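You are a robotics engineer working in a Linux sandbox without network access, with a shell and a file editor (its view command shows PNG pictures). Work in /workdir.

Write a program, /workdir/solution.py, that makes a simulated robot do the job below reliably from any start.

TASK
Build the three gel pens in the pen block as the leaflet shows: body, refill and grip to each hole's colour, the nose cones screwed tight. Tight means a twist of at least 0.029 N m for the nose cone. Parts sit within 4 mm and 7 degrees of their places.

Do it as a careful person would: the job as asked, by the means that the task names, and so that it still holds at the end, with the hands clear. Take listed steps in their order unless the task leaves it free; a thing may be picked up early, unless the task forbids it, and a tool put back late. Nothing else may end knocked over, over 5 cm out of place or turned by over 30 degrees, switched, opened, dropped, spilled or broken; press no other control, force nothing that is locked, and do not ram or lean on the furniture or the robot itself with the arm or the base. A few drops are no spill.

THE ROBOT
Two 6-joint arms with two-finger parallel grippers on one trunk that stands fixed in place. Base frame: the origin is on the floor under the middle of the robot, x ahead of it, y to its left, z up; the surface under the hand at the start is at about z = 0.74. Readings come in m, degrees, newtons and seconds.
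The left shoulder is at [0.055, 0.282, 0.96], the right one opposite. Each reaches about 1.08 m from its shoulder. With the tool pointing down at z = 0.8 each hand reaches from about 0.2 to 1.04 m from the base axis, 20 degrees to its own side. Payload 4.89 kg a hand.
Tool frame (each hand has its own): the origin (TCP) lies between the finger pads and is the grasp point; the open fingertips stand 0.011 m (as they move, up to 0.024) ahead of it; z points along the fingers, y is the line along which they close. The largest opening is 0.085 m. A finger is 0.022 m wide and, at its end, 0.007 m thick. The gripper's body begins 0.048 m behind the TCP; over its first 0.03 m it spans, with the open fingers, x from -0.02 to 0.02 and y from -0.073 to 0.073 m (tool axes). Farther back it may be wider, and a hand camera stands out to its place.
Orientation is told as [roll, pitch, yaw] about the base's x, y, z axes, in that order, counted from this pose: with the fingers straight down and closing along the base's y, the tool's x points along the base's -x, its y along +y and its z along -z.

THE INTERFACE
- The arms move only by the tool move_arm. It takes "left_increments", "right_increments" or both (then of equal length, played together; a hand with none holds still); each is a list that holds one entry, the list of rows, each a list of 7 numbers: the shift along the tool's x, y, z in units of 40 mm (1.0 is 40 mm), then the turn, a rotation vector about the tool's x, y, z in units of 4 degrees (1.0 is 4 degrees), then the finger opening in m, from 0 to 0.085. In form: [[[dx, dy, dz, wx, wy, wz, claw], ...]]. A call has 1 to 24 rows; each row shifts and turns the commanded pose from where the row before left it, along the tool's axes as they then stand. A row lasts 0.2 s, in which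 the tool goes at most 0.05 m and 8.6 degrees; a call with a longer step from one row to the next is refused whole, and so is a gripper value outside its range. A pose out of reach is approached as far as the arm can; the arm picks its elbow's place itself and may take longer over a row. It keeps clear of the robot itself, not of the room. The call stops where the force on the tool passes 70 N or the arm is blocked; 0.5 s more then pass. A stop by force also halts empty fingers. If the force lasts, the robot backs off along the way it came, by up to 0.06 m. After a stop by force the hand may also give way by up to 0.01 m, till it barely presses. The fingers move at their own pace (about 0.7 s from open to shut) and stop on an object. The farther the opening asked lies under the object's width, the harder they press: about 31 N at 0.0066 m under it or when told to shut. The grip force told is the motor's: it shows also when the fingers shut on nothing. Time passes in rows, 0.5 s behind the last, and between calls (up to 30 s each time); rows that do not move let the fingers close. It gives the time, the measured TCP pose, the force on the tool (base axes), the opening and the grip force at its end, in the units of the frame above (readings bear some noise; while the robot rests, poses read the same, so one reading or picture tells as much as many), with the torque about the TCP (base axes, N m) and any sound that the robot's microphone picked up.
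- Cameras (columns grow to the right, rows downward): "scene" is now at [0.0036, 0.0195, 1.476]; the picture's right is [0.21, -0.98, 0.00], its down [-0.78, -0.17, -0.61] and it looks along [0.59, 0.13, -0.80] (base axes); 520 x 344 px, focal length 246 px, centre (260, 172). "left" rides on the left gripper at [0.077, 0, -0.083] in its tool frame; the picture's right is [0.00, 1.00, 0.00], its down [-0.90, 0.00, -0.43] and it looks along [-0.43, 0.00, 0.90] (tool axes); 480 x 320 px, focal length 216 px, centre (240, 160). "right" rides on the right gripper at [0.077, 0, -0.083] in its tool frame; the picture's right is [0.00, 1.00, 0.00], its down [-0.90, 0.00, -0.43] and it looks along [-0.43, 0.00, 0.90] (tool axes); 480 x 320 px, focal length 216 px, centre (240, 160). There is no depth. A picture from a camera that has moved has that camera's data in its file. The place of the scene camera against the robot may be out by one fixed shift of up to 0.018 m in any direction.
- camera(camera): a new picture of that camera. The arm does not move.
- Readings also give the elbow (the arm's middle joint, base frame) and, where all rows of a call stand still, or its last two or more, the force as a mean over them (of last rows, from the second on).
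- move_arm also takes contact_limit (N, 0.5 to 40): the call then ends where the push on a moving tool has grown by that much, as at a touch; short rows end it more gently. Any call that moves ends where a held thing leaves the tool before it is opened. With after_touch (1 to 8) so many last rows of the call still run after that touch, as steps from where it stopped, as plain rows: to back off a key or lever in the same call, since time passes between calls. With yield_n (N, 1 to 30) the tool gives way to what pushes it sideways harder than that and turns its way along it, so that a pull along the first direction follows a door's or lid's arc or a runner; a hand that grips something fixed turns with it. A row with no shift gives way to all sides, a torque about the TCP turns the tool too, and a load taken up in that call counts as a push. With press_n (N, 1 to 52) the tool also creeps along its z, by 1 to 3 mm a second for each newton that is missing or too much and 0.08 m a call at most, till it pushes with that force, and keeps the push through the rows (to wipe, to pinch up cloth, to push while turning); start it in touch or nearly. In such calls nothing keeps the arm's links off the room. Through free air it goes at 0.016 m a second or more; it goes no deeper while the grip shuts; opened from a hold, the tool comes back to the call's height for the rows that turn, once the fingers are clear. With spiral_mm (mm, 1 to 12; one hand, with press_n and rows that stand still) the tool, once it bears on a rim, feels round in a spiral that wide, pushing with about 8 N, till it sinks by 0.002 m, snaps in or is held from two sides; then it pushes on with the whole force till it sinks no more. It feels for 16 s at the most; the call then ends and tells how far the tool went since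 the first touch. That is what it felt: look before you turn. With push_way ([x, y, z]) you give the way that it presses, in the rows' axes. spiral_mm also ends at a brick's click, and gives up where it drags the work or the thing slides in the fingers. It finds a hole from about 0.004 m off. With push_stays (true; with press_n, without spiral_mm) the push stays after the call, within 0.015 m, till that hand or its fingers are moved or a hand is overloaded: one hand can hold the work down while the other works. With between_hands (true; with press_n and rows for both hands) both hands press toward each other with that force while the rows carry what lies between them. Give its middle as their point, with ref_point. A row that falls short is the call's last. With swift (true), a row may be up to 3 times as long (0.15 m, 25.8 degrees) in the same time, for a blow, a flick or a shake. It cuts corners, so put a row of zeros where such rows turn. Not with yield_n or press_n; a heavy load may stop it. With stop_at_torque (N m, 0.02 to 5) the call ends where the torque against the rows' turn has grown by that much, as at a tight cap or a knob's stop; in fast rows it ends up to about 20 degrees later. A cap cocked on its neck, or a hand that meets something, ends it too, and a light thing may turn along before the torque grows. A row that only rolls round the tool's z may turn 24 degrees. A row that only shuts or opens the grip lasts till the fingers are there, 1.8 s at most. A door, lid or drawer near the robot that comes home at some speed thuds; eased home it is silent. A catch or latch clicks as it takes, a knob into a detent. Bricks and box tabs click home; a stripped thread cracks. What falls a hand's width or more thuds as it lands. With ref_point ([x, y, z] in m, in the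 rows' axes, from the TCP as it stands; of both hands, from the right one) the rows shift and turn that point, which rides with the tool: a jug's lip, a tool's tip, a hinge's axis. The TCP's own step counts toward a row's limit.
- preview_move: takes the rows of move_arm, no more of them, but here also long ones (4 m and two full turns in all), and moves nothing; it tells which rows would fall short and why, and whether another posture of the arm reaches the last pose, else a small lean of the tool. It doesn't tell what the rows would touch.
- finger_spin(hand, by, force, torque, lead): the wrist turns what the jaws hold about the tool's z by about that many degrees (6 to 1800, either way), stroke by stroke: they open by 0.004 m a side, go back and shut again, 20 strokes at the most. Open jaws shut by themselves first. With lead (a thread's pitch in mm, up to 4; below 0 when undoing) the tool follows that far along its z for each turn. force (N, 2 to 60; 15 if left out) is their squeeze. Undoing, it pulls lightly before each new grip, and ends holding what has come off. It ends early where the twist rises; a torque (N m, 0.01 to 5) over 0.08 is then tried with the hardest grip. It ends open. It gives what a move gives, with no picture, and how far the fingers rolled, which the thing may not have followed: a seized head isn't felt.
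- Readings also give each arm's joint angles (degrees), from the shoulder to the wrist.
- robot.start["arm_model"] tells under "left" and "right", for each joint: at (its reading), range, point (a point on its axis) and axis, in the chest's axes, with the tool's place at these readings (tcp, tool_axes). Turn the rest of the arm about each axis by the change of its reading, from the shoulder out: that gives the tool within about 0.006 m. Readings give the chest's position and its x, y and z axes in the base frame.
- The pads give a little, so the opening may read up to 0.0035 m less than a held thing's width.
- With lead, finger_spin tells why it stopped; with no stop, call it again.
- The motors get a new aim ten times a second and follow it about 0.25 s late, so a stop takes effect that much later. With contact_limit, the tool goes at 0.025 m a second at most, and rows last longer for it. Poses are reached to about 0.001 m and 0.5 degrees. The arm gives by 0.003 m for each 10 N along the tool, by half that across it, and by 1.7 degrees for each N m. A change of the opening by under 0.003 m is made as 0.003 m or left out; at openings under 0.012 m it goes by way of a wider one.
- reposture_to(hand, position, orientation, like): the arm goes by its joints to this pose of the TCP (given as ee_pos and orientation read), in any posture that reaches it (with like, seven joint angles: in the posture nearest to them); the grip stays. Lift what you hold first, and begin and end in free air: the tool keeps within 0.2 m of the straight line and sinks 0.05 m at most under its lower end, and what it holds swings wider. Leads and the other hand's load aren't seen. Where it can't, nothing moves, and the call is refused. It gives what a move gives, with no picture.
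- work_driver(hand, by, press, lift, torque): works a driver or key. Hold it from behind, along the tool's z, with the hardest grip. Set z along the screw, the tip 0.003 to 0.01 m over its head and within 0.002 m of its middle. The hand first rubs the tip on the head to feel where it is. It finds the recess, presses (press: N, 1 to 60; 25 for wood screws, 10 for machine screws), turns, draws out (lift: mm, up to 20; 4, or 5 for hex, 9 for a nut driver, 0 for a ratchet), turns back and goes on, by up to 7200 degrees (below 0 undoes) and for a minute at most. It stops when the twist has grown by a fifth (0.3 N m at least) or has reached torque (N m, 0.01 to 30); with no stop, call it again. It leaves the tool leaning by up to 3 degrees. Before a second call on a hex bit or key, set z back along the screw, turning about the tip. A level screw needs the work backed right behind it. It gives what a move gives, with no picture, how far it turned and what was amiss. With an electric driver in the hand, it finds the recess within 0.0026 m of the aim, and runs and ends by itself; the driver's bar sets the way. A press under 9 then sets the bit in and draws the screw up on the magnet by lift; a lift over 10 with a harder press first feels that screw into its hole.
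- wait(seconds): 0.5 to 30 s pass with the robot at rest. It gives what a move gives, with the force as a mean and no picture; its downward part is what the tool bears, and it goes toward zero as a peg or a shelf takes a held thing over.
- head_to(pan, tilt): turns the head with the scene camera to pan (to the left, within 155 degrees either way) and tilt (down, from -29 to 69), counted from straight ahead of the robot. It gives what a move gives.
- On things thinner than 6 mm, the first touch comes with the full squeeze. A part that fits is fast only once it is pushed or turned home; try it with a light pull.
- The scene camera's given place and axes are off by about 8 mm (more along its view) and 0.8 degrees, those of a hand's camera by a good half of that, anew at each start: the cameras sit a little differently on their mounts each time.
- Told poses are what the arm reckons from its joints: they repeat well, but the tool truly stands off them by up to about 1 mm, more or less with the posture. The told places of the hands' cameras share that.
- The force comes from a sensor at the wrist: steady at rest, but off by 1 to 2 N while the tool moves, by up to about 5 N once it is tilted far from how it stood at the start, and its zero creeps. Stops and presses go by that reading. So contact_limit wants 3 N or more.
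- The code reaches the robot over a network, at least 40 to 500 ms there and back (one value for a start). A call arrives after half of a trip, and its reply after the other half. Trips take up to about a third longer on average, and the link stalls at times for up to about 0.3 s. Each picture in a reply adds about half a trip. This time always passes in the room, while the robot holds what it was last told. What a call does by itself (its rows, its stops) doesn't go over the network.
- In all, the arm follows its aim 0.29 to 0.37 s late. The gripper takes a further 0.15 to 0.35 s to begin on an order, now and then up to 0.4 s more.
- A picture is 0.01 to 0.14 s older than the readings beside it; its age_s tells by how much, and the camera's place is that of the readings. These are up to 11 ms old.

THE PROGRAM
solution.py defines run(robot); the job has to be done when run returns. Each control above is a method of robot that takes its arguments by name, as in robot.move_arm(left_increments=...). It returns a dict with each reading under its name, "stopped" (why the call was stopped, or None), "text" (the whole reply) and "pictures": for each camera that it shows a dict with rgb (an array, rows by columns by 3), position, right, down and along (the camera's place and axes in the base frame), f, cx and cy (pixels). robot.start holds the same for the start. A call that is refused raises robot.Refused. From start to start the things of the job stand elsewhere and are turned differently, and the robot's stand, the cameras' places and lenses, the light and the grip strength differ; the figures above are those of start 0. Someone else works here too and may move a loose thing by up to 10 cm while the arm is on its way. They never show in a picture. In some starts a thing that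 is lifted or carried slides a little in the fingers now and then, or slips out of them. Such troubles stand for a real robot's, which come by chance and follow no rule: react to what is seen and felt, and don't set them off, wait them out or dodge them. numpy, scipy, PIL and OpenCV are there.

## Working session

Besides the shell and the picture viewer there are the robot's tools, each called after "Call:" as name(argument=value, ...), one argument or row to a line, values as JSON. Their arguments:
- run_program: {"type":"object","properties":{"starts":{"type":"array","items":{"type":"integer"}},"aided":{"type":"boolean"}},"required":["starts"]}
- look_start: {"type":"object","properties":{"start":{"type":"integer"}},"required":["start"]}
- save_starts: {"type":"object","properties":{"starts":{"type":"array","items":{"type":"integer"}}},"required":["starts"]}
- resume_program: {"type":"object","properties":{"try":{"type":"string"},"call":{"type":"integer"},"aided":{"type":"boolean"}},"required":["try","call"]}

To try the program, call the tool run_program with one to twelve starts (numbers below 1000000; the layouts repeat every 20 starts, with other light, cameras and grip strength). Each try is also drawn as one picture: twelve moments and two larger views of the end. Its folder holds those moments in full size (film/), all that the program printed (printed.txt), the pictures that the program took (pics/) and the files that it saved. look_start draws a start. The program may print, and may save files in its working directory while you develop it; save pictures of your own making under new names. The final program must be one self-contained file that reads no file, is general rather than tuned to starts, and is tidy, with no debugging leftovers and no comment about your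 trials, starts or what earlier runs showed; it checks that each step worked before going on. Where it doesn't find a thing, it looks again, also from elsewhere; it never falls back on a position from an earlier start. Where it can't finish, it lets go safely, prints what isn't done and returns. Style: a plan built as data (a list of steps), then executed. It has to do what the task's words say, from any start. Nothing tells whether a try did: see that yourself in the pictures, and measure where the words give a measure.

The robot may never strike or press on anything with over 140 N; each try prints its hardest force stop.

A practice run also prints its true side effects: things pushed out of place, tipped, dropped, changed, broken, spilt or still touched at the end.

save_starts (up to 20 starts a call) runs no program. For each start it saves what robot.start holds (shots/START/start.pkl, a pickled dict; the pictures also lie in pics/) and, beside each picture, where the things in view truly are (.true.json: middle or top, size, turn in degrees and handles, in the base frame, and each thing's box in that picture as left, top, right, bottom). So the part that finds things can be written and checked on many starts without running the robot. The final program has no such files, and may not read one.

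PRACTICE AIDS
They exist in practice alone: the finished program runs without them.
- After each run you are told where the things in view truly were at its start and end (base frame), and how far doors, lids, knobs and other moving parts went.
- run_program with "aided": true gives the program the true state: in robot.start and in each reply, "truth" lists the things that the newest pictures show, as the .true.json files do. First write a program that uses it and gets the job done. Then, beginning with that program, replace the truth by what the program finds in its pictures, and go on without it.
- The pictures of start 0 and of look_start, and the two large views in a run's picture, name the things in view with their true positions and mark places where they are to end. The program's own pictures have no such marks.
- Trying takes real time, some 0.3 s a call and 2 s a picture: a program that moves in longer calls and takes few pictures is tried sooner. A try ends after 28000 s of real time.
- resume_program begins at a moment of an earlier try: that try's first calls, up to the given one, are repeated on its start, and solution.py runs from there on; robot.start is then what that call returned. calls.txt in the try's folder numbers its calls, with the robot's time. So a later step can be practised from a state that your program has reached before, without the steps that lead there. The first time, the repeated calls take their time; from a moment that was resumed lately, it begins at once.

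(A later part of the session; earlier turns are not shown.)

Call:
run_program(
  starts=[1],
  aided=true,
)

```text
start 1: the program ran to its end; ended at 7188 s after 1982 calls; force stops 0; side effects: none; picture: runs/020_start1/film.png
truly, at the start (base frame, m): pen block middle [0.545, 0.144, 0.761], turned -125.0 degrees; gel pen body middle [0.541, 0.402, 0.766], turned -153.0 degrees; gel refill middle [0.596, -0.126, 0.808], turned 94.0 degrees; pen grip middle [0.629, -0.085, 0.754], turned 114.0 degrees; gel pen body middle [0.582, 0.422, 0.766], turned -153.0 degrees; gel refill middle [0.591, -0.036, 0.808], turned 94.0 degrees; pen grip middle [0.529, -0.138, 0.764], turned 141.0 degrees; gel pen body middle [0.501, 0.382, 0.766], turned -153.0 degrees; gel refill middle [0.593, -0.081, 0.808], turned 94.0 degrees; pen grip middle [0.564, -0.089, 0.764], turned 124.0 degrees; nose cone middle [0.562, -0.132, 0.755], turned -15.0 degrees; nose cone middle [0.537, -0.024, 0.755], turned -25.0 degrees; nose cone middle [0.497, -0.017, 0.755], turned -105.0 degrees; gel pen leaflet middle [0.771, 0.131, 0.873], turned -93.0 degrees; pen rest middle [0.541, 0.402, 0.752], turned -63.0 degrees; pen parts board middle [0.543, -0.084, 0.76], turned -86.0 degrees
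truly, at the end (base frame, m): pen block middle [0.544, 0.143, 0.761], turned -125.0 degrees; gel pen body middle [0.576, 0.188, 0.818], turned -120.0 degrees; gel refill middle [0.596, -0.126, 0.808], turned 94.0 degrees; gel pen body middle [0.545, 0.142, 0.818], turned 31.0 degrees; gel refill middle [0.591, -0.036, 0.808], turned 94.0 degrees; pen grip middle [0.529, -0.138, 0.764], turned 141.0 degrees; gel pen body middle [0.512, 0.097, 0.818], turned -30.0 degrees; gel refill middle [0.593, -0.081, 0.808], turned 94.0 degrees; pen grip middle [0.564, -0.089, 0.764], turned 124.0 degrees; nose cone middle [0.562, -0.132, 0.755], turned -15.0 degrees; nose cone middle [0.537, -0.024, 0.755], turned -25.0 degrees; nose cone middle [0.497, -0.017, 0.755], turned -105.0 degrees; pen rest middle [0.542, 0.403, 0.752], turned -63.0 degrees
[117 p35 403s] !!! the pink body is not seen in its hole
[256 p74 891s] !!! row 6 steps farther than a row can; nothing moved
[392 p113 1366s] !!! row 6 steps farther than a row can; nothing moved
[528 p152 1846s] !!! row 6 steps farther than a row can; nothing moved
[663 p191 2322s] !!! row 6 steps farther than a row can; nothing moved
[795 p230 2789s] !!! row 6 steps farther than a row can; nothing moved
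Not done: put in the pink body; put in the teal body; put in the purple body; put in the pink refill; put in the teal refill; put in the purple refill; put on the pink grip; put on the teal grip; put  7187.7
```

```bash
cd /workdir; wc -l src/*.py dev/debug.py; cat src/p1_geometry.py src/p2_motion.py
```

```text
  249 src/p1_geometry.py
  133 src/p2_motion.py
  308 src/p3_view.py
  340 src/p4_parts.py
  174 src/p5_choices.py
  553 src/p6_builder.py
   65 dev/debug.py
 1822 total
"""Builds three gel pens in the pen block: bodies, then refills, then grips, then nose cones."""
from dataclasses import dataclass, replace
from itertools import combinations, permutations, product

import cv2
import numpy as np
from scipy import ndimage, optimize
from scipy.spatial.transform import Rotation

UP = np.array([0.0, 0.0, 1.0])
FLIP = np.diag([-1.0, 1.0, -1.0])
TABLE = 0.74


class Trouble(Exception):
    """A step cannot go on as it was planned."""


class Lost(Trouble):
    """A part is nowhere to be found, so that trying again is of no use."""


# ---------------------------------------------------------------- geometry

def unit(v):
    v = np.asarray(v, float)
    return v / np.maximum(np.linalg.norm(v, axis=-1, keepdims=True), 1e-12)


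def dist(a, b):
    return float(np.linalg.norm(np.subtract(a, b)))


def flat_dist(a, b):
    return dist(a[:2], b[:2])


def at_height(point, z):
    return np.array([point[0], point[1], z])


def heading(degrees):
    return np.array([np.cos(np.radians(degrees)), np.sin(np.radians(degrees)), 0.0])


def bearing(v):
    return float(np.degrees(np.arctan2(v[1], v[0])))


def angle_between(a, b):
    return float(np.degrees(np.arccos(np.clip(unit(a) @ unit(b), -1, 1))))


def turn(vector):
    return Rotation.from_rotvec(vector).as_matrix()


def turn_of(matrix):
    return Rotation.from_matrix(matrix).as_rotvec()


def yawed(degrees):
    return turn(UP * np.radians(degrees))


def attitude(yaw, pitch=0.0, roll=0.0):
    """Tool axes. With pitch below 0 the fingers point toward yaw and the camera hangs low."""
    return Rotation.from_euler("xyz", [roll, pitch, yaw], degrees=True).as_matrix() @ FLIP


def frame_along(axis):
    """Axes whose z is the given one and whose y is level."""
    z = unit(axis)
    y = np.cross(UP, z)
    y = unit(y) if np.linalg.norm(y) > 1e-6 else np.array([0.0, 1.0, 0.0])
    return np.column_stack([np.cross(y, z), y, z])


@dataclass
class Box:
    """A box with rounded edges; with no width it is a rod with round ends."""
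    centre: np.ndarray
    axes: np.ndarray
    half: np.ndarray
    round: float = 0.0

    def moved(self, position, axes):
        return Box(position + axes @ self.centre, axes @ self.axes, self.half, self.round)

    def distance(self, points):
        out = np.abs((points - self.centre) @ self.axes) - self.half
        return np.sqrt((np.maximum(out, 0) ** 2).sum(-1)) + np.minimum(out.max(-1), 0) - self.round

    def hides(self, points, eye):
        """Whether the box stands between each point and the eye."""
        local = (points - self.centre) @ self.axes
        way = (eye - self.centre) @ self.axes - local + 1e-9
        middle, span = -local / way, (self.half + self.round - 0.0007) / np.abs(way)
        return (middle + span).min(-1) > np.maximum((middle - span).max(-1), 0)

    def corners(self):
        signs = np.array(list(product((-1, 1), repeat=3)))
        return self.centre + (signs * (self.half + self.round)) @ self.axes.T

    def balls(self, pitch):
        """Rows of x, y, z, radius that trace the surface."""
        lines = [np.linspace(-h, h, int(np.ceil(2 * h / pitch)) + 1) for h in self.half]
        grid = np.array(list(product(*lines)))
        grid = grid[(np.abs(grid) >= self.half - 1e-9).any(1)]
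        return np.column_stack([self.centre + grid @ self.axes.T, np.full(len(grid), self.round)])


def slab(low, high, rounding=0.0):
    low, high = np.array(low, float), np.array(high, float)
    return Box((low + high) / 2, np.eye(3), np.abs(high - low) / 2 - rounding, rounding)


def rod(a, b, radius):
    a, b = np.array(a, float), np.array(b, float)
    return Box((a + b) / 2, frame_along(b - a), np.array([0, 0, dist(a, b) / 2]), radius)


def clearance(balls, boxes, most=0.05):
    """Least gap between each set of balls (sets x balls x 4) and the boxes, up to `most`."""
    points, radii = balls[..., :3].reshape(-1, 3), balls[..., 3].ravel()
    gaps = np.full(len(points), most)
    for box in boxes:
        reach = np.linalg.norm(box.half) + box.round + most
        near = np.flatnonzero(((points - box.centre) ** 2).sum(1) < (reach + radii) ** 2)
        gaps[near] = np.minimum(gaps[near], box.distance(points[near]) - radii[near])
    return gaps.reshape(balls.shape[:-1]).min(-1)


def climb(score, start, spread, rounds=12, crowd=100):
    """Cross-entropy search for the best of `score`, which rates many rows at once."""
    dice = np.random.default_rng(0)
    middle, shape = np.array(start, float), np.diag(spread)
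    for _ in range(rounds):
        tries = middle + dice.standard_normal((crowd, len(middle))) @ shape.T
        tries[0] = middle
        best = tries[np.argsort(-score(tries))[:crowd // 7]]
        scatter = (best - middle).T @ (best - middle) / len(best)
        middle, shape = best.mean(0), np.linalg.cholesky(0.75 * scatter + 0.25 * shape @ shape.T)
    return middle, float(score(middle[None])[0])


# ---------------------------------------------------------------- the hand and the arm

PAD_HALF_WIDTH = 0.011
PAD_LENGTH = 0.0375
CAMERA_AT = np.array([0.077, 0.0, -0.083])
CAMERA_ALONG = unit([-0.43, 0.0, 0.90])
WIDE = 0.085


def fingertip(opening):
    """How far the fingertips stand ahead of the TCP; they swing on a link."""
    return float(np.sqrt(0.0575 ** 2 - (opening / 2 - 0.0057) ** 2) - 0.033)


def hand_shape(opening):
    """The gripper in tool axes, as pairs of a box and the room to leave round it."""
    gap, tip = opening / 2, fingertip(opening)
    shape = [(rod((0, 0, -0.098), (0, 0, -0.15), 0.04), 0.008),
             (slab((-0.021, -0.04, -0.1), (0.021, 0.04, -0.048), 0.008), 0.005),
             (slab(CAMERA_AT + (-0.02, -0.017, -0.03), CAMERA_AT + (0.026, 0.017, 0.007), 0.006), 0.006),
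             (rod((0.03, 0, -0.11), CAMERA_AT + (0, 0, -0.015), 0.008), 0.006)]
    for side in (-1, 1):
        knuckle = (0, side * (gap + 0.025), tip - 0.051)
        elbow = (0, side * (0.055 + 0.18 * gap), -0.064 - 0.5 * gap)
        shape += [(slab((-0.011, side * gap, tip - PAD_LENGTH), (0.011, side * (gap + 0.0075), tip)), 0.0),
                  (slab((-0.011, side * gap, tip - 0.05), (0.011, side * (gap + 0.0135), tip - 0.009)), 0.0005),
                  (slab((-0.0195, side * gap, tip - 0.066), (0.0195, side * (gap + 0.016), tip - 0.049), 0.004), 0.002)]
        for a, b, width in ((knuckle, (0, side * (gap + 0.009), tip - 0.022), 0.005), (knuckle, elbow, 0.013),
                            (elbow, (0, side * 0.03, -0.083), 0.008),
                            ((0, side * (gap + 0.007), tip - 0.058), (0, side * 0.013, -0.077), 0.013)):
            link = rod(a, b, 0.007)
            shape.append((replace(link, half=link.half + (0, width, 0)), 0.003))
    return shape


def hand_balls(opening):
    return np.vstack([box.balls(0.008 if room < 0.002 else 0.014) + (0, 0, 0, room)
                      for box, room in hand_shape(opening)])


class Chain:
    """Forward and inverse kinematics of one arm, for many poses at once."""

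    def __init__(self, model, chest, chest_axes):
        used = [i for i, (low, high) in enumerate(model["range"]) if high > low]
        self.used = used
        self.at = np.radians(model["at"])[used]
        self.limits = np.radians(model["range"])[used]
        self.axes = unit(np.array(model["axis"])[used] @ chest_axes)
        self.points = chest + np.array(model["point"])[used] @ chest_axes
        self.tcp = chest + np.array(model["tcp"]) @ chest_axes
        self.tool = Rotation.from_matrix((np.array(model["tool_axes"]) @ chest_axes).T).as_matrix()
        # At zero readings the upper arm, the forearm and the first wrist link lie in one known plane.
        _, _, joints, axes = self.forward(np.zeros((1, 6)))
        joints, axes = joints[0], axes[0]
        self.base, self.signs = joints[0], np.sign([axes[0, 2], axes[4, 0]])
        self.upper, self.fore = joints[2, 2] - joints[1, 2], joints[3, 2] - joints[2, 2]
        self.link, self.offset = joints[5, 0] - joints[3, 0], joints[4, 1] - joints[0, 1]
        self.hand = float((self.tcp - self.points[4]) @ self.tool[:, 2])

    def forward(self, q):
        """TCP, tool axes, and a point and the axis of each joint."""
        spin, shift = np.tile(np.eye(3), (len(q), 1, 1)), np.zeros((len(q), 3))
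        joints, axes = [], []
        for i, (point, axis) in enumerate(zip(self.points, self.axes)):
            joints.append(spin @ point + shift)
            axes.append(spin @ axis)
            spin = spin @ turn((q[:, i] - self.at[i])[:, None] * axis)
            shift = joints[-1] - spin @ point
        return spin @ self.tcp + shift, spin @ self.tool, np.stack(joints, 1), np.stack(axes, 1)

    def inverse(self, positions, axes):
        """Joint angles with the elbow up, and how many degrees are left to the nearest limit."""
        along = axes[:, :, 2]
        wrist = positions - self.hand * along - self.base
        radius = np.sqrt(np.maximum(wrist[:, 0] ** 2 + wrist[:, 1] ** 2 - self.offset ** 2, 1e-9))
        pan = np.arctan2(wrist[:, 1], wrist[:, 0]) - np.arctan2(self.offset, radius)
        ahead = along[:, 0] * np.cos(pan) + along[:, 1] * np.sin(pan)
        aside = along[:, 1] * np.cos(pan) - along[:, 0] * np.sin(pan)
        rise = np.arctan2(ahead, -along[:, 2])
        out, high = radius - self.link * np.cos(rise), wrist[:, 2] - self.link * np.sin(rise)
        cosine = (out ** 2 + high ** 2 - self.upper ** 2 - self.fore ** 2) / (2 * self.upper * self.fore)
        elbow = np.arccos(np.clip(cosine, -1, 1))
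        lift = np.arctan2(out, high) - np.arctan2(self.fore * np.sin(elbow), self.upper + self.fore * np.cos(elbow))
        q = np.column_stack([pan * self.signs[0], lift, elbow, lift + elbow + rise,
                             np.pi / 2 + self.signs[1] * np.arcsin(np.clip(aside, -1, 1)), np.zeros(len(pan))])
        _, reached, _, joint_axes = self.forward(q)
        q[:, 5] = np.arctan2((np.cross(reached[:, :, 0], axes[:, :, 0]) * joint_axes[:, 5]).sum(1),
                             (reached[:, :, 0] * axes[:, :, 0]).sum(1))
        spare = np.minimum(q - self.limits[:, 0], self.limits[:, 1] - q)
        spare[:, 2] = np.minimum(spare[:, 2], elbow - np.radians(14))
        spare[:, 4] = np.minimum(q[:, 4], np.pi - q[:, 4]) - np.radians(20)
        return q, np.degrees(spare.min(1))

    def links(self, q):
        """The arm's links as (one end, other end, radius), the hand left out."""
        tcp, tool, joints, axes = self.forward(q)
        inward = axes[:, 1] * np.sign(self.offset)
        elbow, wrist = joints[:, 2], joints[:, 4]
        return [(joints[:, 1], elbow + 0.138 * inward, 0.068), (elbow + 0.15 * inward, elbow, 0.068),
                (elbow, joints[:, 3], 0.05), (joints[:, 3] - 0.03 * inward, wrist + 0.025 * inward, 0.05),
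                (wrist - 0.025 * self.signs[1] * axes[:, 4], tcp - self.hand * tool[:, :, 2], 0.048),
                (tcp - (self.hand + 0.025) * tool[:, :, 2], tcp - 0.15 * tool[:, :, 2], 0.046)]


class Arm:
    """One arm: its readings, its commanded pose and its moves.

    Poses are kept in the frame of the work; `bias` is what this arm's readings are off by."""

    def __init__(self, robot, name):
        start = robot.start
        self.robot, self.name = robot, name
        self.side = 1 if name == "left" else -1
        self.chain = Chain(start["arm_model"][name], np.array(start["chest position"]), np.array(start["chest axes"]))
        self.bias = np.zeros(3)
        self.load, self.least_opening = None, 0.0
        self.read(start)
        self.aim, self.aim_axes, self.claw = self.position, self.axes, min(self.opening, WIDE)

    def read(self, reply):
        def value(key):
            return np.array(reply[f"{self.name}_{key}"], float)
        roll, pitch, yaw = value("orientation")
        self.position, self.axes = value("ee_pos") - self.bias, attitude(yaw, pitch, roll)
        self.opening, self.squeeze = float(value("opening")), float(value("grasp_force"))
        self.force, self.moment = value("ft_force"), value("moment")
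        self.q = np.radians(value("joint angles"))[self.chain.used]

    def add_bias(self, change):
        self.bias, self.position, self.aim = self.bias + change, self.position - change, self.aim - change

    def rest_here(self, reply):
        """Takes the measured pose as the commanded one."""
        self.read(reply)
        self.aim, self.aim_axes = self.position, self.axes

    def play(self, rows, **options):
        reply = self.robot.move_arm(**{f"{self.name}_increments": [rows]}, **options)
        self.read(reply)
        return reply

    def set_claw(self, opening):
        self.claw = float(opening)
        self.play([[0.0] * 6 + [self.claw]])

    def follow(self, positions, axes, **options):
        """Goes through the poses, a row each. Tells why it stopped, or None."""
        rows = []
        for p, r in zip(positions, axes):
            shift, spin = self.aim_axes.T @ (p - self.aim), np.degrees(turn_of(self.aim_axes.T @ r))
            rows.append([*map(float, shift / 0.04), *map(float, spin / 4), self.claw])
            self.aim, self.aim_axes = p, r
        for first in range(0, len(rows), 24):
            reply = self.play(rows[first:first + 24], **options)
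            if reply["stopped"] or "out of reach" in reply["text"]:
                self.rest_here(reply)
                return reply["stopped"] or "out of reach"
        if "contact_limit" not in options:
            self.aim = (self.aim + self.position) / 2
            self.aim_axes = self.aim_axes @ turn(turn_of(self.aim_axes.T @ self.axes) / 2)
        return None

    def line(self, position, axes=None, speed=0.08, **options):
        """Goes straight to a pose that is near in attitude. Tells why it stopped, or None."""
        axes = self.aim_axes if axes is None else axes
        spin = turn_of(self.aim_axes.T @ axes)
        count = int(max(dist(position, self.aim) / (0.2 * speed), np.linalg.norm(spin) / np.radians(5))) + 1
        share = np.linspace(0, 1, count + 1)[1:, None]
        return self.follow(self.aim + share * (position - self.aim), self.aim_axes @ turn(share * spin), **options)

    def leg(self, start, goal):
        """Poses on a straight line; the hand turns the way that its joints allow."""
        q = self.chain.inverse(np.array([start[0], goal[0]]), np.array([start[1], goal[1]]))[0]
        count = int(max(dist(start[0], goal[0]) / 0.02, np.abs(q[1] - q[0])[3:].sum() / np.radians(6))) + 2
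        share = np.linspace(0, 1, count + 1)[1:, None]
        share = (share + share ** 2 * (3 - 2 * share)) / 2
        axes = self.chain.forward(q[0] + share * (q[1] - q[0]))[1]
        axes = axes @ turn(share * turn_of(axes[-1].T @ goal[1]))
        return start[0] + share * (goal[0] - start[0]), axes

    def shape(self, position=None, axes=None, opening=None):
        """The whole arm as boxes."""
        if position is None:
            position, axes, opening = self.position, self.axes, self.opening
        q = self.chain.inverse(position[None], axes[None])[0]
        return ([box.moved(position, axes) for box, _ in hand_shape(opening)]
                + [rod(a[0], b[0], radius) for a, b, radius in self.chain.links(q)])

    def room(self, positions, axes, opening, boxes, load=None):
        """For each pose the gap to the boxes (below 0 out of reach) and the degrees left in the joints."""
        q, spare = self.chain.inverse(positions, axes)
        gaps = np.full(len(q), -1.0)
        local = hand_balls(opening)
        if load is not None:
            local = np.vstack([local, load.balls()])
        for chunk in np.array_split(np.flatnonzero(spare > 2), len(q) // 200 + 1):
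            if not len(chunk):
                continue
            centres = [positions[chunk, None] + local[:, :3] @ axes[chunk].transpose(0, 2, 1)]
            radii = [local[:, 3]]
            for a, b, radius in self.chain.links(q[chunk]):
                share = np.linspace(0, 1, int(dist(a[0], b[0]) / 0.04) + 2)[:, None]
                centres.append(a[:, None] + share * (b - a)[:, None])
                radii.append(np.full(len(share), radius + 0.015))
            centres = np.concatenate(centres, 1)
            radii = np.broadcast_to(np.concatenate(radii)[:, None], (*centres.shape[:2], 1))
            gaps[chunk] = clearance(np.concatenate([centres, radii], 2), boxes)
        return gaps, spare

    def home(self):
        return np.array([0.38, 0.42 * self.side, TABLE + 0.3]), attitude(-10 * self.side)

    def route(self, position, axes, boxes):
        """The lowest clear way to a pose, as a list of legs, or None."""
        start, goal = (self.aim, self.aim_axes), (position, axes)
        opening = self.opening if self.load is not None else self.claw
        ends = self.room(np.array([start[0], position]), np.array([start[1], axes]), opening, boxes, self.load)[0]
        lifts = sorted(product((0, 0.03, 0.07, 0.12, 0.2), repeat=2), key=sum)
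        middle = (start[0] + position) / 2
        detours = [[], [(np.array([min(middle[0], 0.42), middle[1], TABLE + 0.26]), attitude(-20 * self.side))],
                   [self.home()]]
        for detour, (first, last) in product(detours, lifts):
            stops = [start] + [(start[0] + first * UP, start[1])] * bool(first) + detour
            stops += [(position + last * UP, axes)] * bool(last) + [goal]
            legs = [self.leg(a, b) for a, b in zip(stops, stops[1:])]
            points, turns = (np.concatenate(column) for column in zip(*legs))
            q, spare = self.chain.inverse(points, turns)
            if spare[1:].min() < 0 or np.abs(np.diff(q, axis=0)).max() > np.radians(20):
                continue
            wanted = np.minimum(0.012, np.minimum(
                max(ends[0], -0.01) - 0.002 + 0.1 * np.linalg.norm(points - start[0], axis=1),
                ends[1] - 0.002 + 0.1 * np.linalg.norm(points - position, axis=1)))
            if (self.room(points, turns, opening, boxes, self.load)[0] >= wanted).all():
                return legs
        return None
```

```bash
cd /workdir; cat src/p3_view.py
```

```text
# ---------------------------------------------------------------- pictures

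COLOURS = ("pink", "teal", "purple")
HUES = {"pink": (22, 22, 0.22), "purple": (66, 22, 0.22), "teal": (176, 24, 0.25),
        "wood": (-68, 36, 0.14), "mat": (-140, 42, 0.10)}
MAT_TINT = np.array([-0.09, -0.08])


def sample(image, pixels):
    """The image at fractional pixel places; not a number outside it."""
    flat = pixels.reshape(-1, 2).astype(np.float32) - 0.5
    padded = np.vstack([flat, np.zeros((-len(flat) % 256, 2), np.float32)]).reshape(-1, 256, 2)
    found = cv2.remap(image, padded, None, cv2.INTER_LINEAR, borderMode=cv2.BORDER_CONSTANT, borderValue=(np.nan,) * 4)
    return found.reshape(-1, *image.shape[2:])[:len(flat)].reshape(*pixels.shape[:-1], *image.shape[2:])


def blur(image, sigma):
    return cv2.GaussianBlur(np.float32(image), (0, 0), sigma)


def ramp(value, low, high):
    return np.clip((value - low) / (high - low), 0, 1)


def lattice(xs, ys, z):
    return np.array([[x, y, z] for x in xs for y in ys], float)


def circle(count):
    angles = np.linspace(0, 2 * np.pi, count, endpoint=False)
    return np.column_stack([np.cos(angles), np.sin(angles), np.zeros(count)])


class Eye:
    """A camera: how it is off on its mount, and what grey looks like in it."""

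    def __init__(self, name, arm=None):
        self.name, self.arm, self.lens, self.grey = name, arm, np.zeros(6), None


class View:
    """A picture with its camera. In its maps, what the robot hides is not a number."""

    def __init__(self, picture, eye, robot_boxes=()):
        self.eye = eye
        self.told = np.array(picture["position"], float)
        self.told_axes = Rotation.from_matrix(
            np.column_stack([picture["right"], picture["down"], picture["along"]])).as_matrix()
        self.focal, self.middle = float(picture["f"]), np.array([picture["cx"], picture["cy"]], float)
        self.settle()
        rgb = np.asarray(picture["rgb"])
        self.size = rgb.shape[:2]
        self.blind = np.where(self.cover(robot_boxes, 3), np.nan, 0).astype(np.float32)
        tone = np.log(blur(rgb, 0.6) + 25)
        smooth = np.log(blur(rgb, 0.9) + 12)
        tint = smooth[..., [0, 2]] - smooth[..., 1:2] + self.blind[..., None]
        if eye.grey is None:
            table = lattice(np.arange(0.35, 0.7, 0.01), np.arange(-0.4, 0.5, 0.01), TABLE)
            eye.grey = np.nanmedian(sample(np.ascontiguousarray(tint), self.project(table)), 0) - MAT_TINT
        self.tint = np.float32(tint - eye.grey)
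        self.maps = {"tone": tone + self.blind[..., None], "light": tone.mean(2) + self.blind,
                     "yellow": self.tint[..., 0] / 2 - self.tint[..., 1], "odd": self.blind}
        strength = np.hypot(self.tint[..., 0], self.tint[..., 1])
        hue = np.degrees(np.arctan2(self.tint[..., 1], self.tint[..., 0]))
        for name, (middle, width, full) in HUES.items():
            off = np.abs((hue - middle + 180) % 360 - 180)
            self.maps[name] = np.float32(ramp(strength, full / 4, full) * ramp(off, width + 4, width - 8))
        self.maps["vivid"] = sum(self.maps[name] for name in COLOURS)

    def settle(self, lens=None):
        """Puts the camera where it truly sits on its mount."""
        bias = np.zeros(3) if self.eye.arm is None else self.eye.arm.bias
        lens = self.eye.lens if lens is None else lens
        self.position, self.axes = self.told - bias + self.told_axes @ lens[:3], self.told_axes @ turn(lens[3:])

    def project(self, points):
        local = (points - self.position) @ self.axes
        return self.middle + self.focal * local[..., :2] / np.maximum(local[..., 2:], 0.01)

    def at(self, name, points):
        return sample(self.maps[name], self.project(points))

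    def cover(self, boxes, margin=0):
        """The pixels that the boxes take up."""
        mask = np.zeros(self.size, np.uint8)
        for box in boxes:
            corners = box.corners()
            if ((corners - self.position) @ self.axes[:, 2]).max() > 0.01:
                cv2.fillConvexPoly(mask, cv2.convexHull(np.int32(8 * (self.project(corners) - 0.5))), 1, shift=3)
        return cv2.dilate(mask, np.ones((2 * margin + 1,) * 2, np.uint8)) > 0

    def mark_odd(self, plates, clutter):
        """Maps what differs from the bare mat or plate around it."""
        tops = [replace(box, centre=box.centre + box.half[2] * UP, half=box.half * (1, 1, 0)) for box in plates]
        ground = np.uint8(1 + self.cover(plates) + self.cover(tops)) * ~self.cover(clutter) * ~np.isnan(self.blind)
        looks = np.nan_to_num(np.dstack([0.55 * self.maps["light"], self.tint]))
        reach = 0.011 * self.focal / (self.position[2] - TABLE)
        odd = np.full(self.size, np.nan, np.float32)
        for label in (1, 2, 3):
            inside = cv2.erode(np.uint8(ground == label), np.ones((4, 4), np.uint8), anchor=(2, 2)) > 0
            inside = cv2.erode(np.uint8(inside), np.ones((2, 2), np.uint8), anchor=(0, 0)) > 0
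            weight = np.float32(inside)
            for _ in range(3):
                small = cv2.resize(np.dstack([looks * weight[..., None], weight]), None, fx=0.25, fy=0.25,
                                   interpolation=cv2.INTER_AREA)
                usual = cv2.resize(blur(small, reach / 4), self.size[::-1])
                off = np.linalg.norm(looks - usual[..., :3] / (usual[..., 3:] + 1e-6), axis=2)
                weight = np.float32(inside / (1 + (off / 0.05) ** 4))
            odd[inside] = ramp(off, 0.025, 0.11)[inside]
        self.maps["odd"] = odd


# ---------------------------------------------------------------- the things that stand on the table

BLOCK_TOP, RING_RADIUS, HOLE_PITCH = 0.7811, 0.01763, 0.055
PLATE_TOP, ROW_PITCH = 0.75, 0.045
ROW = np.array([-ROW_PITCH, 0, ROW_PITCH])
LEAFLET_LEAN, LEAFLET_HALF = np.array([0.134, 0, 0.265]), 0.21


class Stand:
    """A thing that stands flat on the table, with its pose as x, y and yaw in radians."""
    half, top, yaws = None, PLATE_TOP, range(0, 360, 12)
    least, sure = 1.2, 2.0
    rim_cues = (("mat", 1.0), ("light", 1.0))

    def __init__(self):
        self.pose = None

    def local_boxes(self):
        return [slab((-self.half[0], -self.half[1], TABLE), (*self.half, self.top))]

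    def boxes(self):
        return [box.moved(at_height(self.pose, 0), turn(self.pose[2] * UP)) for box in self.local_boxes()]

    def place(self, local, poses=None):
        poses = self.pose if poses is None else poses
        return local @ np.swapaxes(turn(poses[..., 2:] * UP), -1, -2) + (poses * (1, 1, 0))[..., None, :]

    def middle(self):
        return at_height(self.pose, self.top)

    def cues(self, margin):
        """Rows of a map, points where it is high, points where it is low, and a weight."""
        raise NotImplementedError

    def score(self, views, poses, margin):
        total = np.zeros(len(poses))
        pairs = [(name, self.place(high, poses), self.place(low, poses), weight)
                 for name, high, low, weight in self.cues(margin)]
        if self.half is not None:
            out = np.repeat(np.round(circle(4)), 8, 0)
            edge = (out + np.cross(UP, out) * np.tile(np.linspace(-0.85, 0.85, 8), 4)[:, None]) * (*self.half, 0)
            outer, inner = self.place(edge + margin * out, poses), self.place(edge - margin * out, poses)
        for view in views:
            rim = []
            if self.half is not None:
                facing = ((view.position - outer) * (outer - inner)).sum(-1, keepdims=True) > 0
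                level = np.where(facing, TABLE, self.top) * UP
                rim = [(name, outer + level, inner + level, weight) for name, weight in self.rim_cues]
            for name, high, low, weight in pairs + rim:
                step = np.nan_to_num(view.at(name, high) - view.at(name, low))
                total += weight * np.tanh(step * (3 if name == "light" else 1)).mean(1)
        return total / len(views)

    def search(self, views, middle, reach):
        """Tries every yaw at each spot within reach that is not bare mat, and takes the best."""
        steps = np.arange(-reach, reach + 0.001, 0.012)
        spots = lattice(middle[0] + steps, middle[1] + steps, self.top + 0.005)
        bare = np.mean([np.nan_to_num(view.at("mat", spots[:, None] + 0.025 * circle(6)), nan=0.8).mean(1) for view in views], 0)
        spots = spots[(bare < max(0.7, bare.min() + 0.01)) & (spots[:, 0] > 0.3)]
        poses = np.array([[x, y, np.radians(yaw)] for x, y, _ in spots for yaw in self.yaws])
        scores = np.concatenate([self.score(views, chunk, 0.009) for chunk in np.array_split(poses, len(poses) // 2000 + 1)])
        best = poses[np.argmax(scores)]
        turns = (0, np.pi) if max(self.yaws) > 180 else (0,)
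        self.pose, score = max((self.refined(views, best + (0, 0, yaw)) for yaw in turns), key=lambda fit: fit[1])
        return score

    def refined(self, views, pose):
        """The best pose near the given one, and its score."""
        first = pose
        for margin in (0.007, 0.003):
            pose, score = climb(lambda x: self.score(views, x, margin) - 50 * ((x - first)[:, :2] ** 2).sum(1), pose,
                                (margin / 2, margin / 2, margin * 8), rounds=7, crowd=60)
        return pose, score


def dot_cue(name, spots, margin, radius, drop):
    """Small things that stand out from the plate around them."""
    ring = circle(4) @ yawed(45)
    high = spots[:, None] + ring * max(radius - margin, 0)
    low = spots[:, None] + ring * (radius + margin + drop / 2) - drop * UP
    return name, high.reshape(-1, 3), low.reshape(-1, 3), 1.0


class Block(Stand):
    name, least, sure = "pen block", 0.65, 1.3
    half, top, yaws = (0.086, 0.0385), BLOCK_TOP, range(0, 180, 12)
    rim_cues = (("mat", 0.5), ("wood", -0.5))
    spots = lattice((-HOLE_PITCH, 0, HOLE_PITCH), (0,), BLOCK_TOP)

    def cues(self, margin):
        inner = (self.spots[:, None] + circle(12) * max(RING_RADIUS - margin, 0.012)).reshape(-1, 3)
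        outer = (self.spots[:, None] + circle(12) * (RING_RADIUS + margin)).reshape(-1, 3)
        return [("vivid", inner, outer, 1.0), ("wood", outer, inner, 1.0)]

    def holes(self, views):
        """Which hole has which colour."""
        rings = self.place((self.spots[:, None] + circle(12) * 0.013).reshape(-1, 3)).reshape(3, -1, 3)
        shares = {name: sum(np.nan_to_num(view.at(name, rings)).sum(1) for view in views) for name in COLOURS}
        order = max(permutations(COLOURS), key=lambda names: sum(shares[name][i] for i, name in enumerate(names)))
        return {name: i for i, name in enumerate(order)}

    def fit_rings(self, views, calibrate=False):
        """Fits the pose to the rings' edges, and with `calibrate` the camera's mount too. Tells the misfit in pixels."""
        outline = (self.spots[:, None] + circle(48) * RING_RADIUS).reshape(-1, 3)
        eye = views[0].eye
        first = np.concatenate([self.pose, [0.0], eye.lens] if calibrate else [self.pose, [0.0]])
        leeway = np.array([1, 1, 1, 0.02 if calibrate else 0.0003] + [0.004] * 3 + [0.008] * 3)[:len(first)]

        def pixels(view, x):
            view.settle(x[4:] if calibrate else None)
            return view.project(self.place(outline, x[:3]) + x[3] * UP).reshape(3, -1, 2)

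        def misfit(x):
            rows = [((pixels(view, x) - edge) * out).sum(-1)[good] for view, (edge, out, good) in zip(views, seen)]
            return np.concatenate(rows + [2 * (x - first) / leeway])

        x = first
        for reach in (10, 5, 3) if calibrate else (4, 3):
            steps, seen = np.arange(-reach, reach + 0.1, 0.25), []
            for view in views:
                ring = pixels(view, x)
                out = unit((np.roll(ring, -1, 1) - np.roll(ring, 1, 1))[..., ::-1] * (1, -1))
                out *= np.sign((out * (ring - ring.mean(1, keepdims=True))).sum(-1, keepdims=True))
                line, across = ring[..., None, :] + out[..., None, :] * steps[:, None], out[..., None, :]
                rise = np.nan_to_num(sample(view.maps["yellow"], line + across) - sample(view.maps["yellow"], line - across))
                weight = np.maximum(rise - 0.6 * rise.max(-1, keepdims=True), 0) + 1e-9
                edge = ring + out * (weight @ steps / weight.sum(-1))[..., None]
                seen.append((edge, out, (rise.max(-1) > 0.07) & (sample(view.maps["wood"], edge + 3 * out) > 0.2)))
            x = optimize.least_squares(misfit, x, loss="soft_l1", f_scale=0.5, x_scale=0.002).x
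        errors = np.abs(misfit(x)[:-len(x)])
        self.pose = x[:3]
        if calibrate:
            eye.lens = x[4:]
            eye.arm.add_bias(x[3] * UP)
        for view in views:
            view.settle()
        return float(np.median(errors)) if len(errors) > 40 else np.inf


class Board(Stand):
    name, half = "parts board", (0.075, 0.0675)
    pegs = np.vstack([lattice(ROW, (-0.048,), 0.762), lattice(ROW, (0.0,), 0.767)])
    sockets = lattice(ROW, (0.049,), 0.753)

    def local_boxes(self):
        boxes = super().local_boxes() + [slab((-0.0685, 0.036, PLATE_TOP), (0.0685, 0.062, 0.78))]
        for peg in self.pegs:
            boxes += [rod(at_height(peg, PLATE_TOP), at_height(peg, PLATE_TOP + 0.002), 0.0064),
                      rod(at_height(peg, PLATE_TOP), peg - 0.003 * UP, 0.0046)]
        return boxes

    def cues(self, margin):
        xs = np.linspace(-0.06, 0.06, 8)
        return [dot_cue("light", self.pegs * (1, 1, 0) + 0.756 * UP, margin, 0.006, 0.002),
                ("light", lattice(xs, (0.04, 0.058), 0.78), lattice(xs, (0.015, -0.024), PLATE_TOP), 1.0),
                ("mat", lattice(xs, (0.062 + margin,), 0.78), lattice(xs, (0.062 - margin,), 0.78), 0.5)]


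class Rest(Stand):
    name, least, sure = "pen rest", 0.9, 1.3
    half = (0.08, 0.0675)
    posts = lattice((-0.047, 0.022), np.concatenate([ROW - 0.009, ROW + 0.009]), 0.764)
    cradles = lattice((0.0,), ROW, 0.766)

    def local_boxes(self):
        return super().local_boxes() + [slab((x - 0.004, y - 0.012, PLATE_TOP), (x + 0.004, y + 0.012, 0.764))
                                        for x in (-0.047, 0.022) for y in ROW]

    def cues(self, margin):
        xs, lanes = np.linspace(-0.04, 0.015, 5), (-0.0225, 0.0225, 0.0225)
        return [("vivid", lattice(xs, ROW, 0.766), lattice(xs, lanes, 0.755), 1.0),
                ("light", lattice((0.045, 0.06), ROW, 0.766), lattice((0.045, 0.06), lanes, 0.755), 0.7),
                ("light", self.posts, self.posts + (0.006 + margin, 0, -0.006), 0.3)]


class Leaflet(Stand):
    """Its pose is the middle of its foot; it leans back along its x."""
    name, least, sure = "leaflet", 0.8, 0.0
    top, yaws = TABLE, range(-48, 49, 6)

    def local_boxes(self):
        sheet = rod(TABLE * UP, TABLE * UP + LEAFLET_LEAN, 0.004)
        return [replace(sheet, half=sheet.half + (0, LEAFLET_HALF + 0.008, 0)),
                slab((0.1, -LEAFLET_HALF, TABLE), (0.2, LEAFLET_HALF, 0.9)),
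                slab((-0.003, -LEAFLET_HALF - 0.018, TABLE), (0.21, LEAFLET_HALF + 0.018, TABLE + 0.004))]

    def cues(self, margin):
        foot, slope = lattice((0,), np.linspace(-0.2, 0.2, 20), TABLE), unit(LEAFLET_LEAN) * margin
        sides = np.array([(0, y, TABLE) + share * LEAFLET_LEAN for y in (-LEAFLET_HALF, LEAFLET_HALF)
                          for share in np.linspace(0.05, 0.95, 10)])
        out, before = np.sign(sides) * (0, margin, 0), foot - (margin, 0, 0)
        return [("mat", before, foot + slope, 1.0), ("light", foot + slope, before, 1.0),
                ("light", sides - out, sides + out, 1.0),
                ("light", foot + LEAFLET_LEAN - slope, foot + LEAFLET_LEAN + slope, 0.3)]
```

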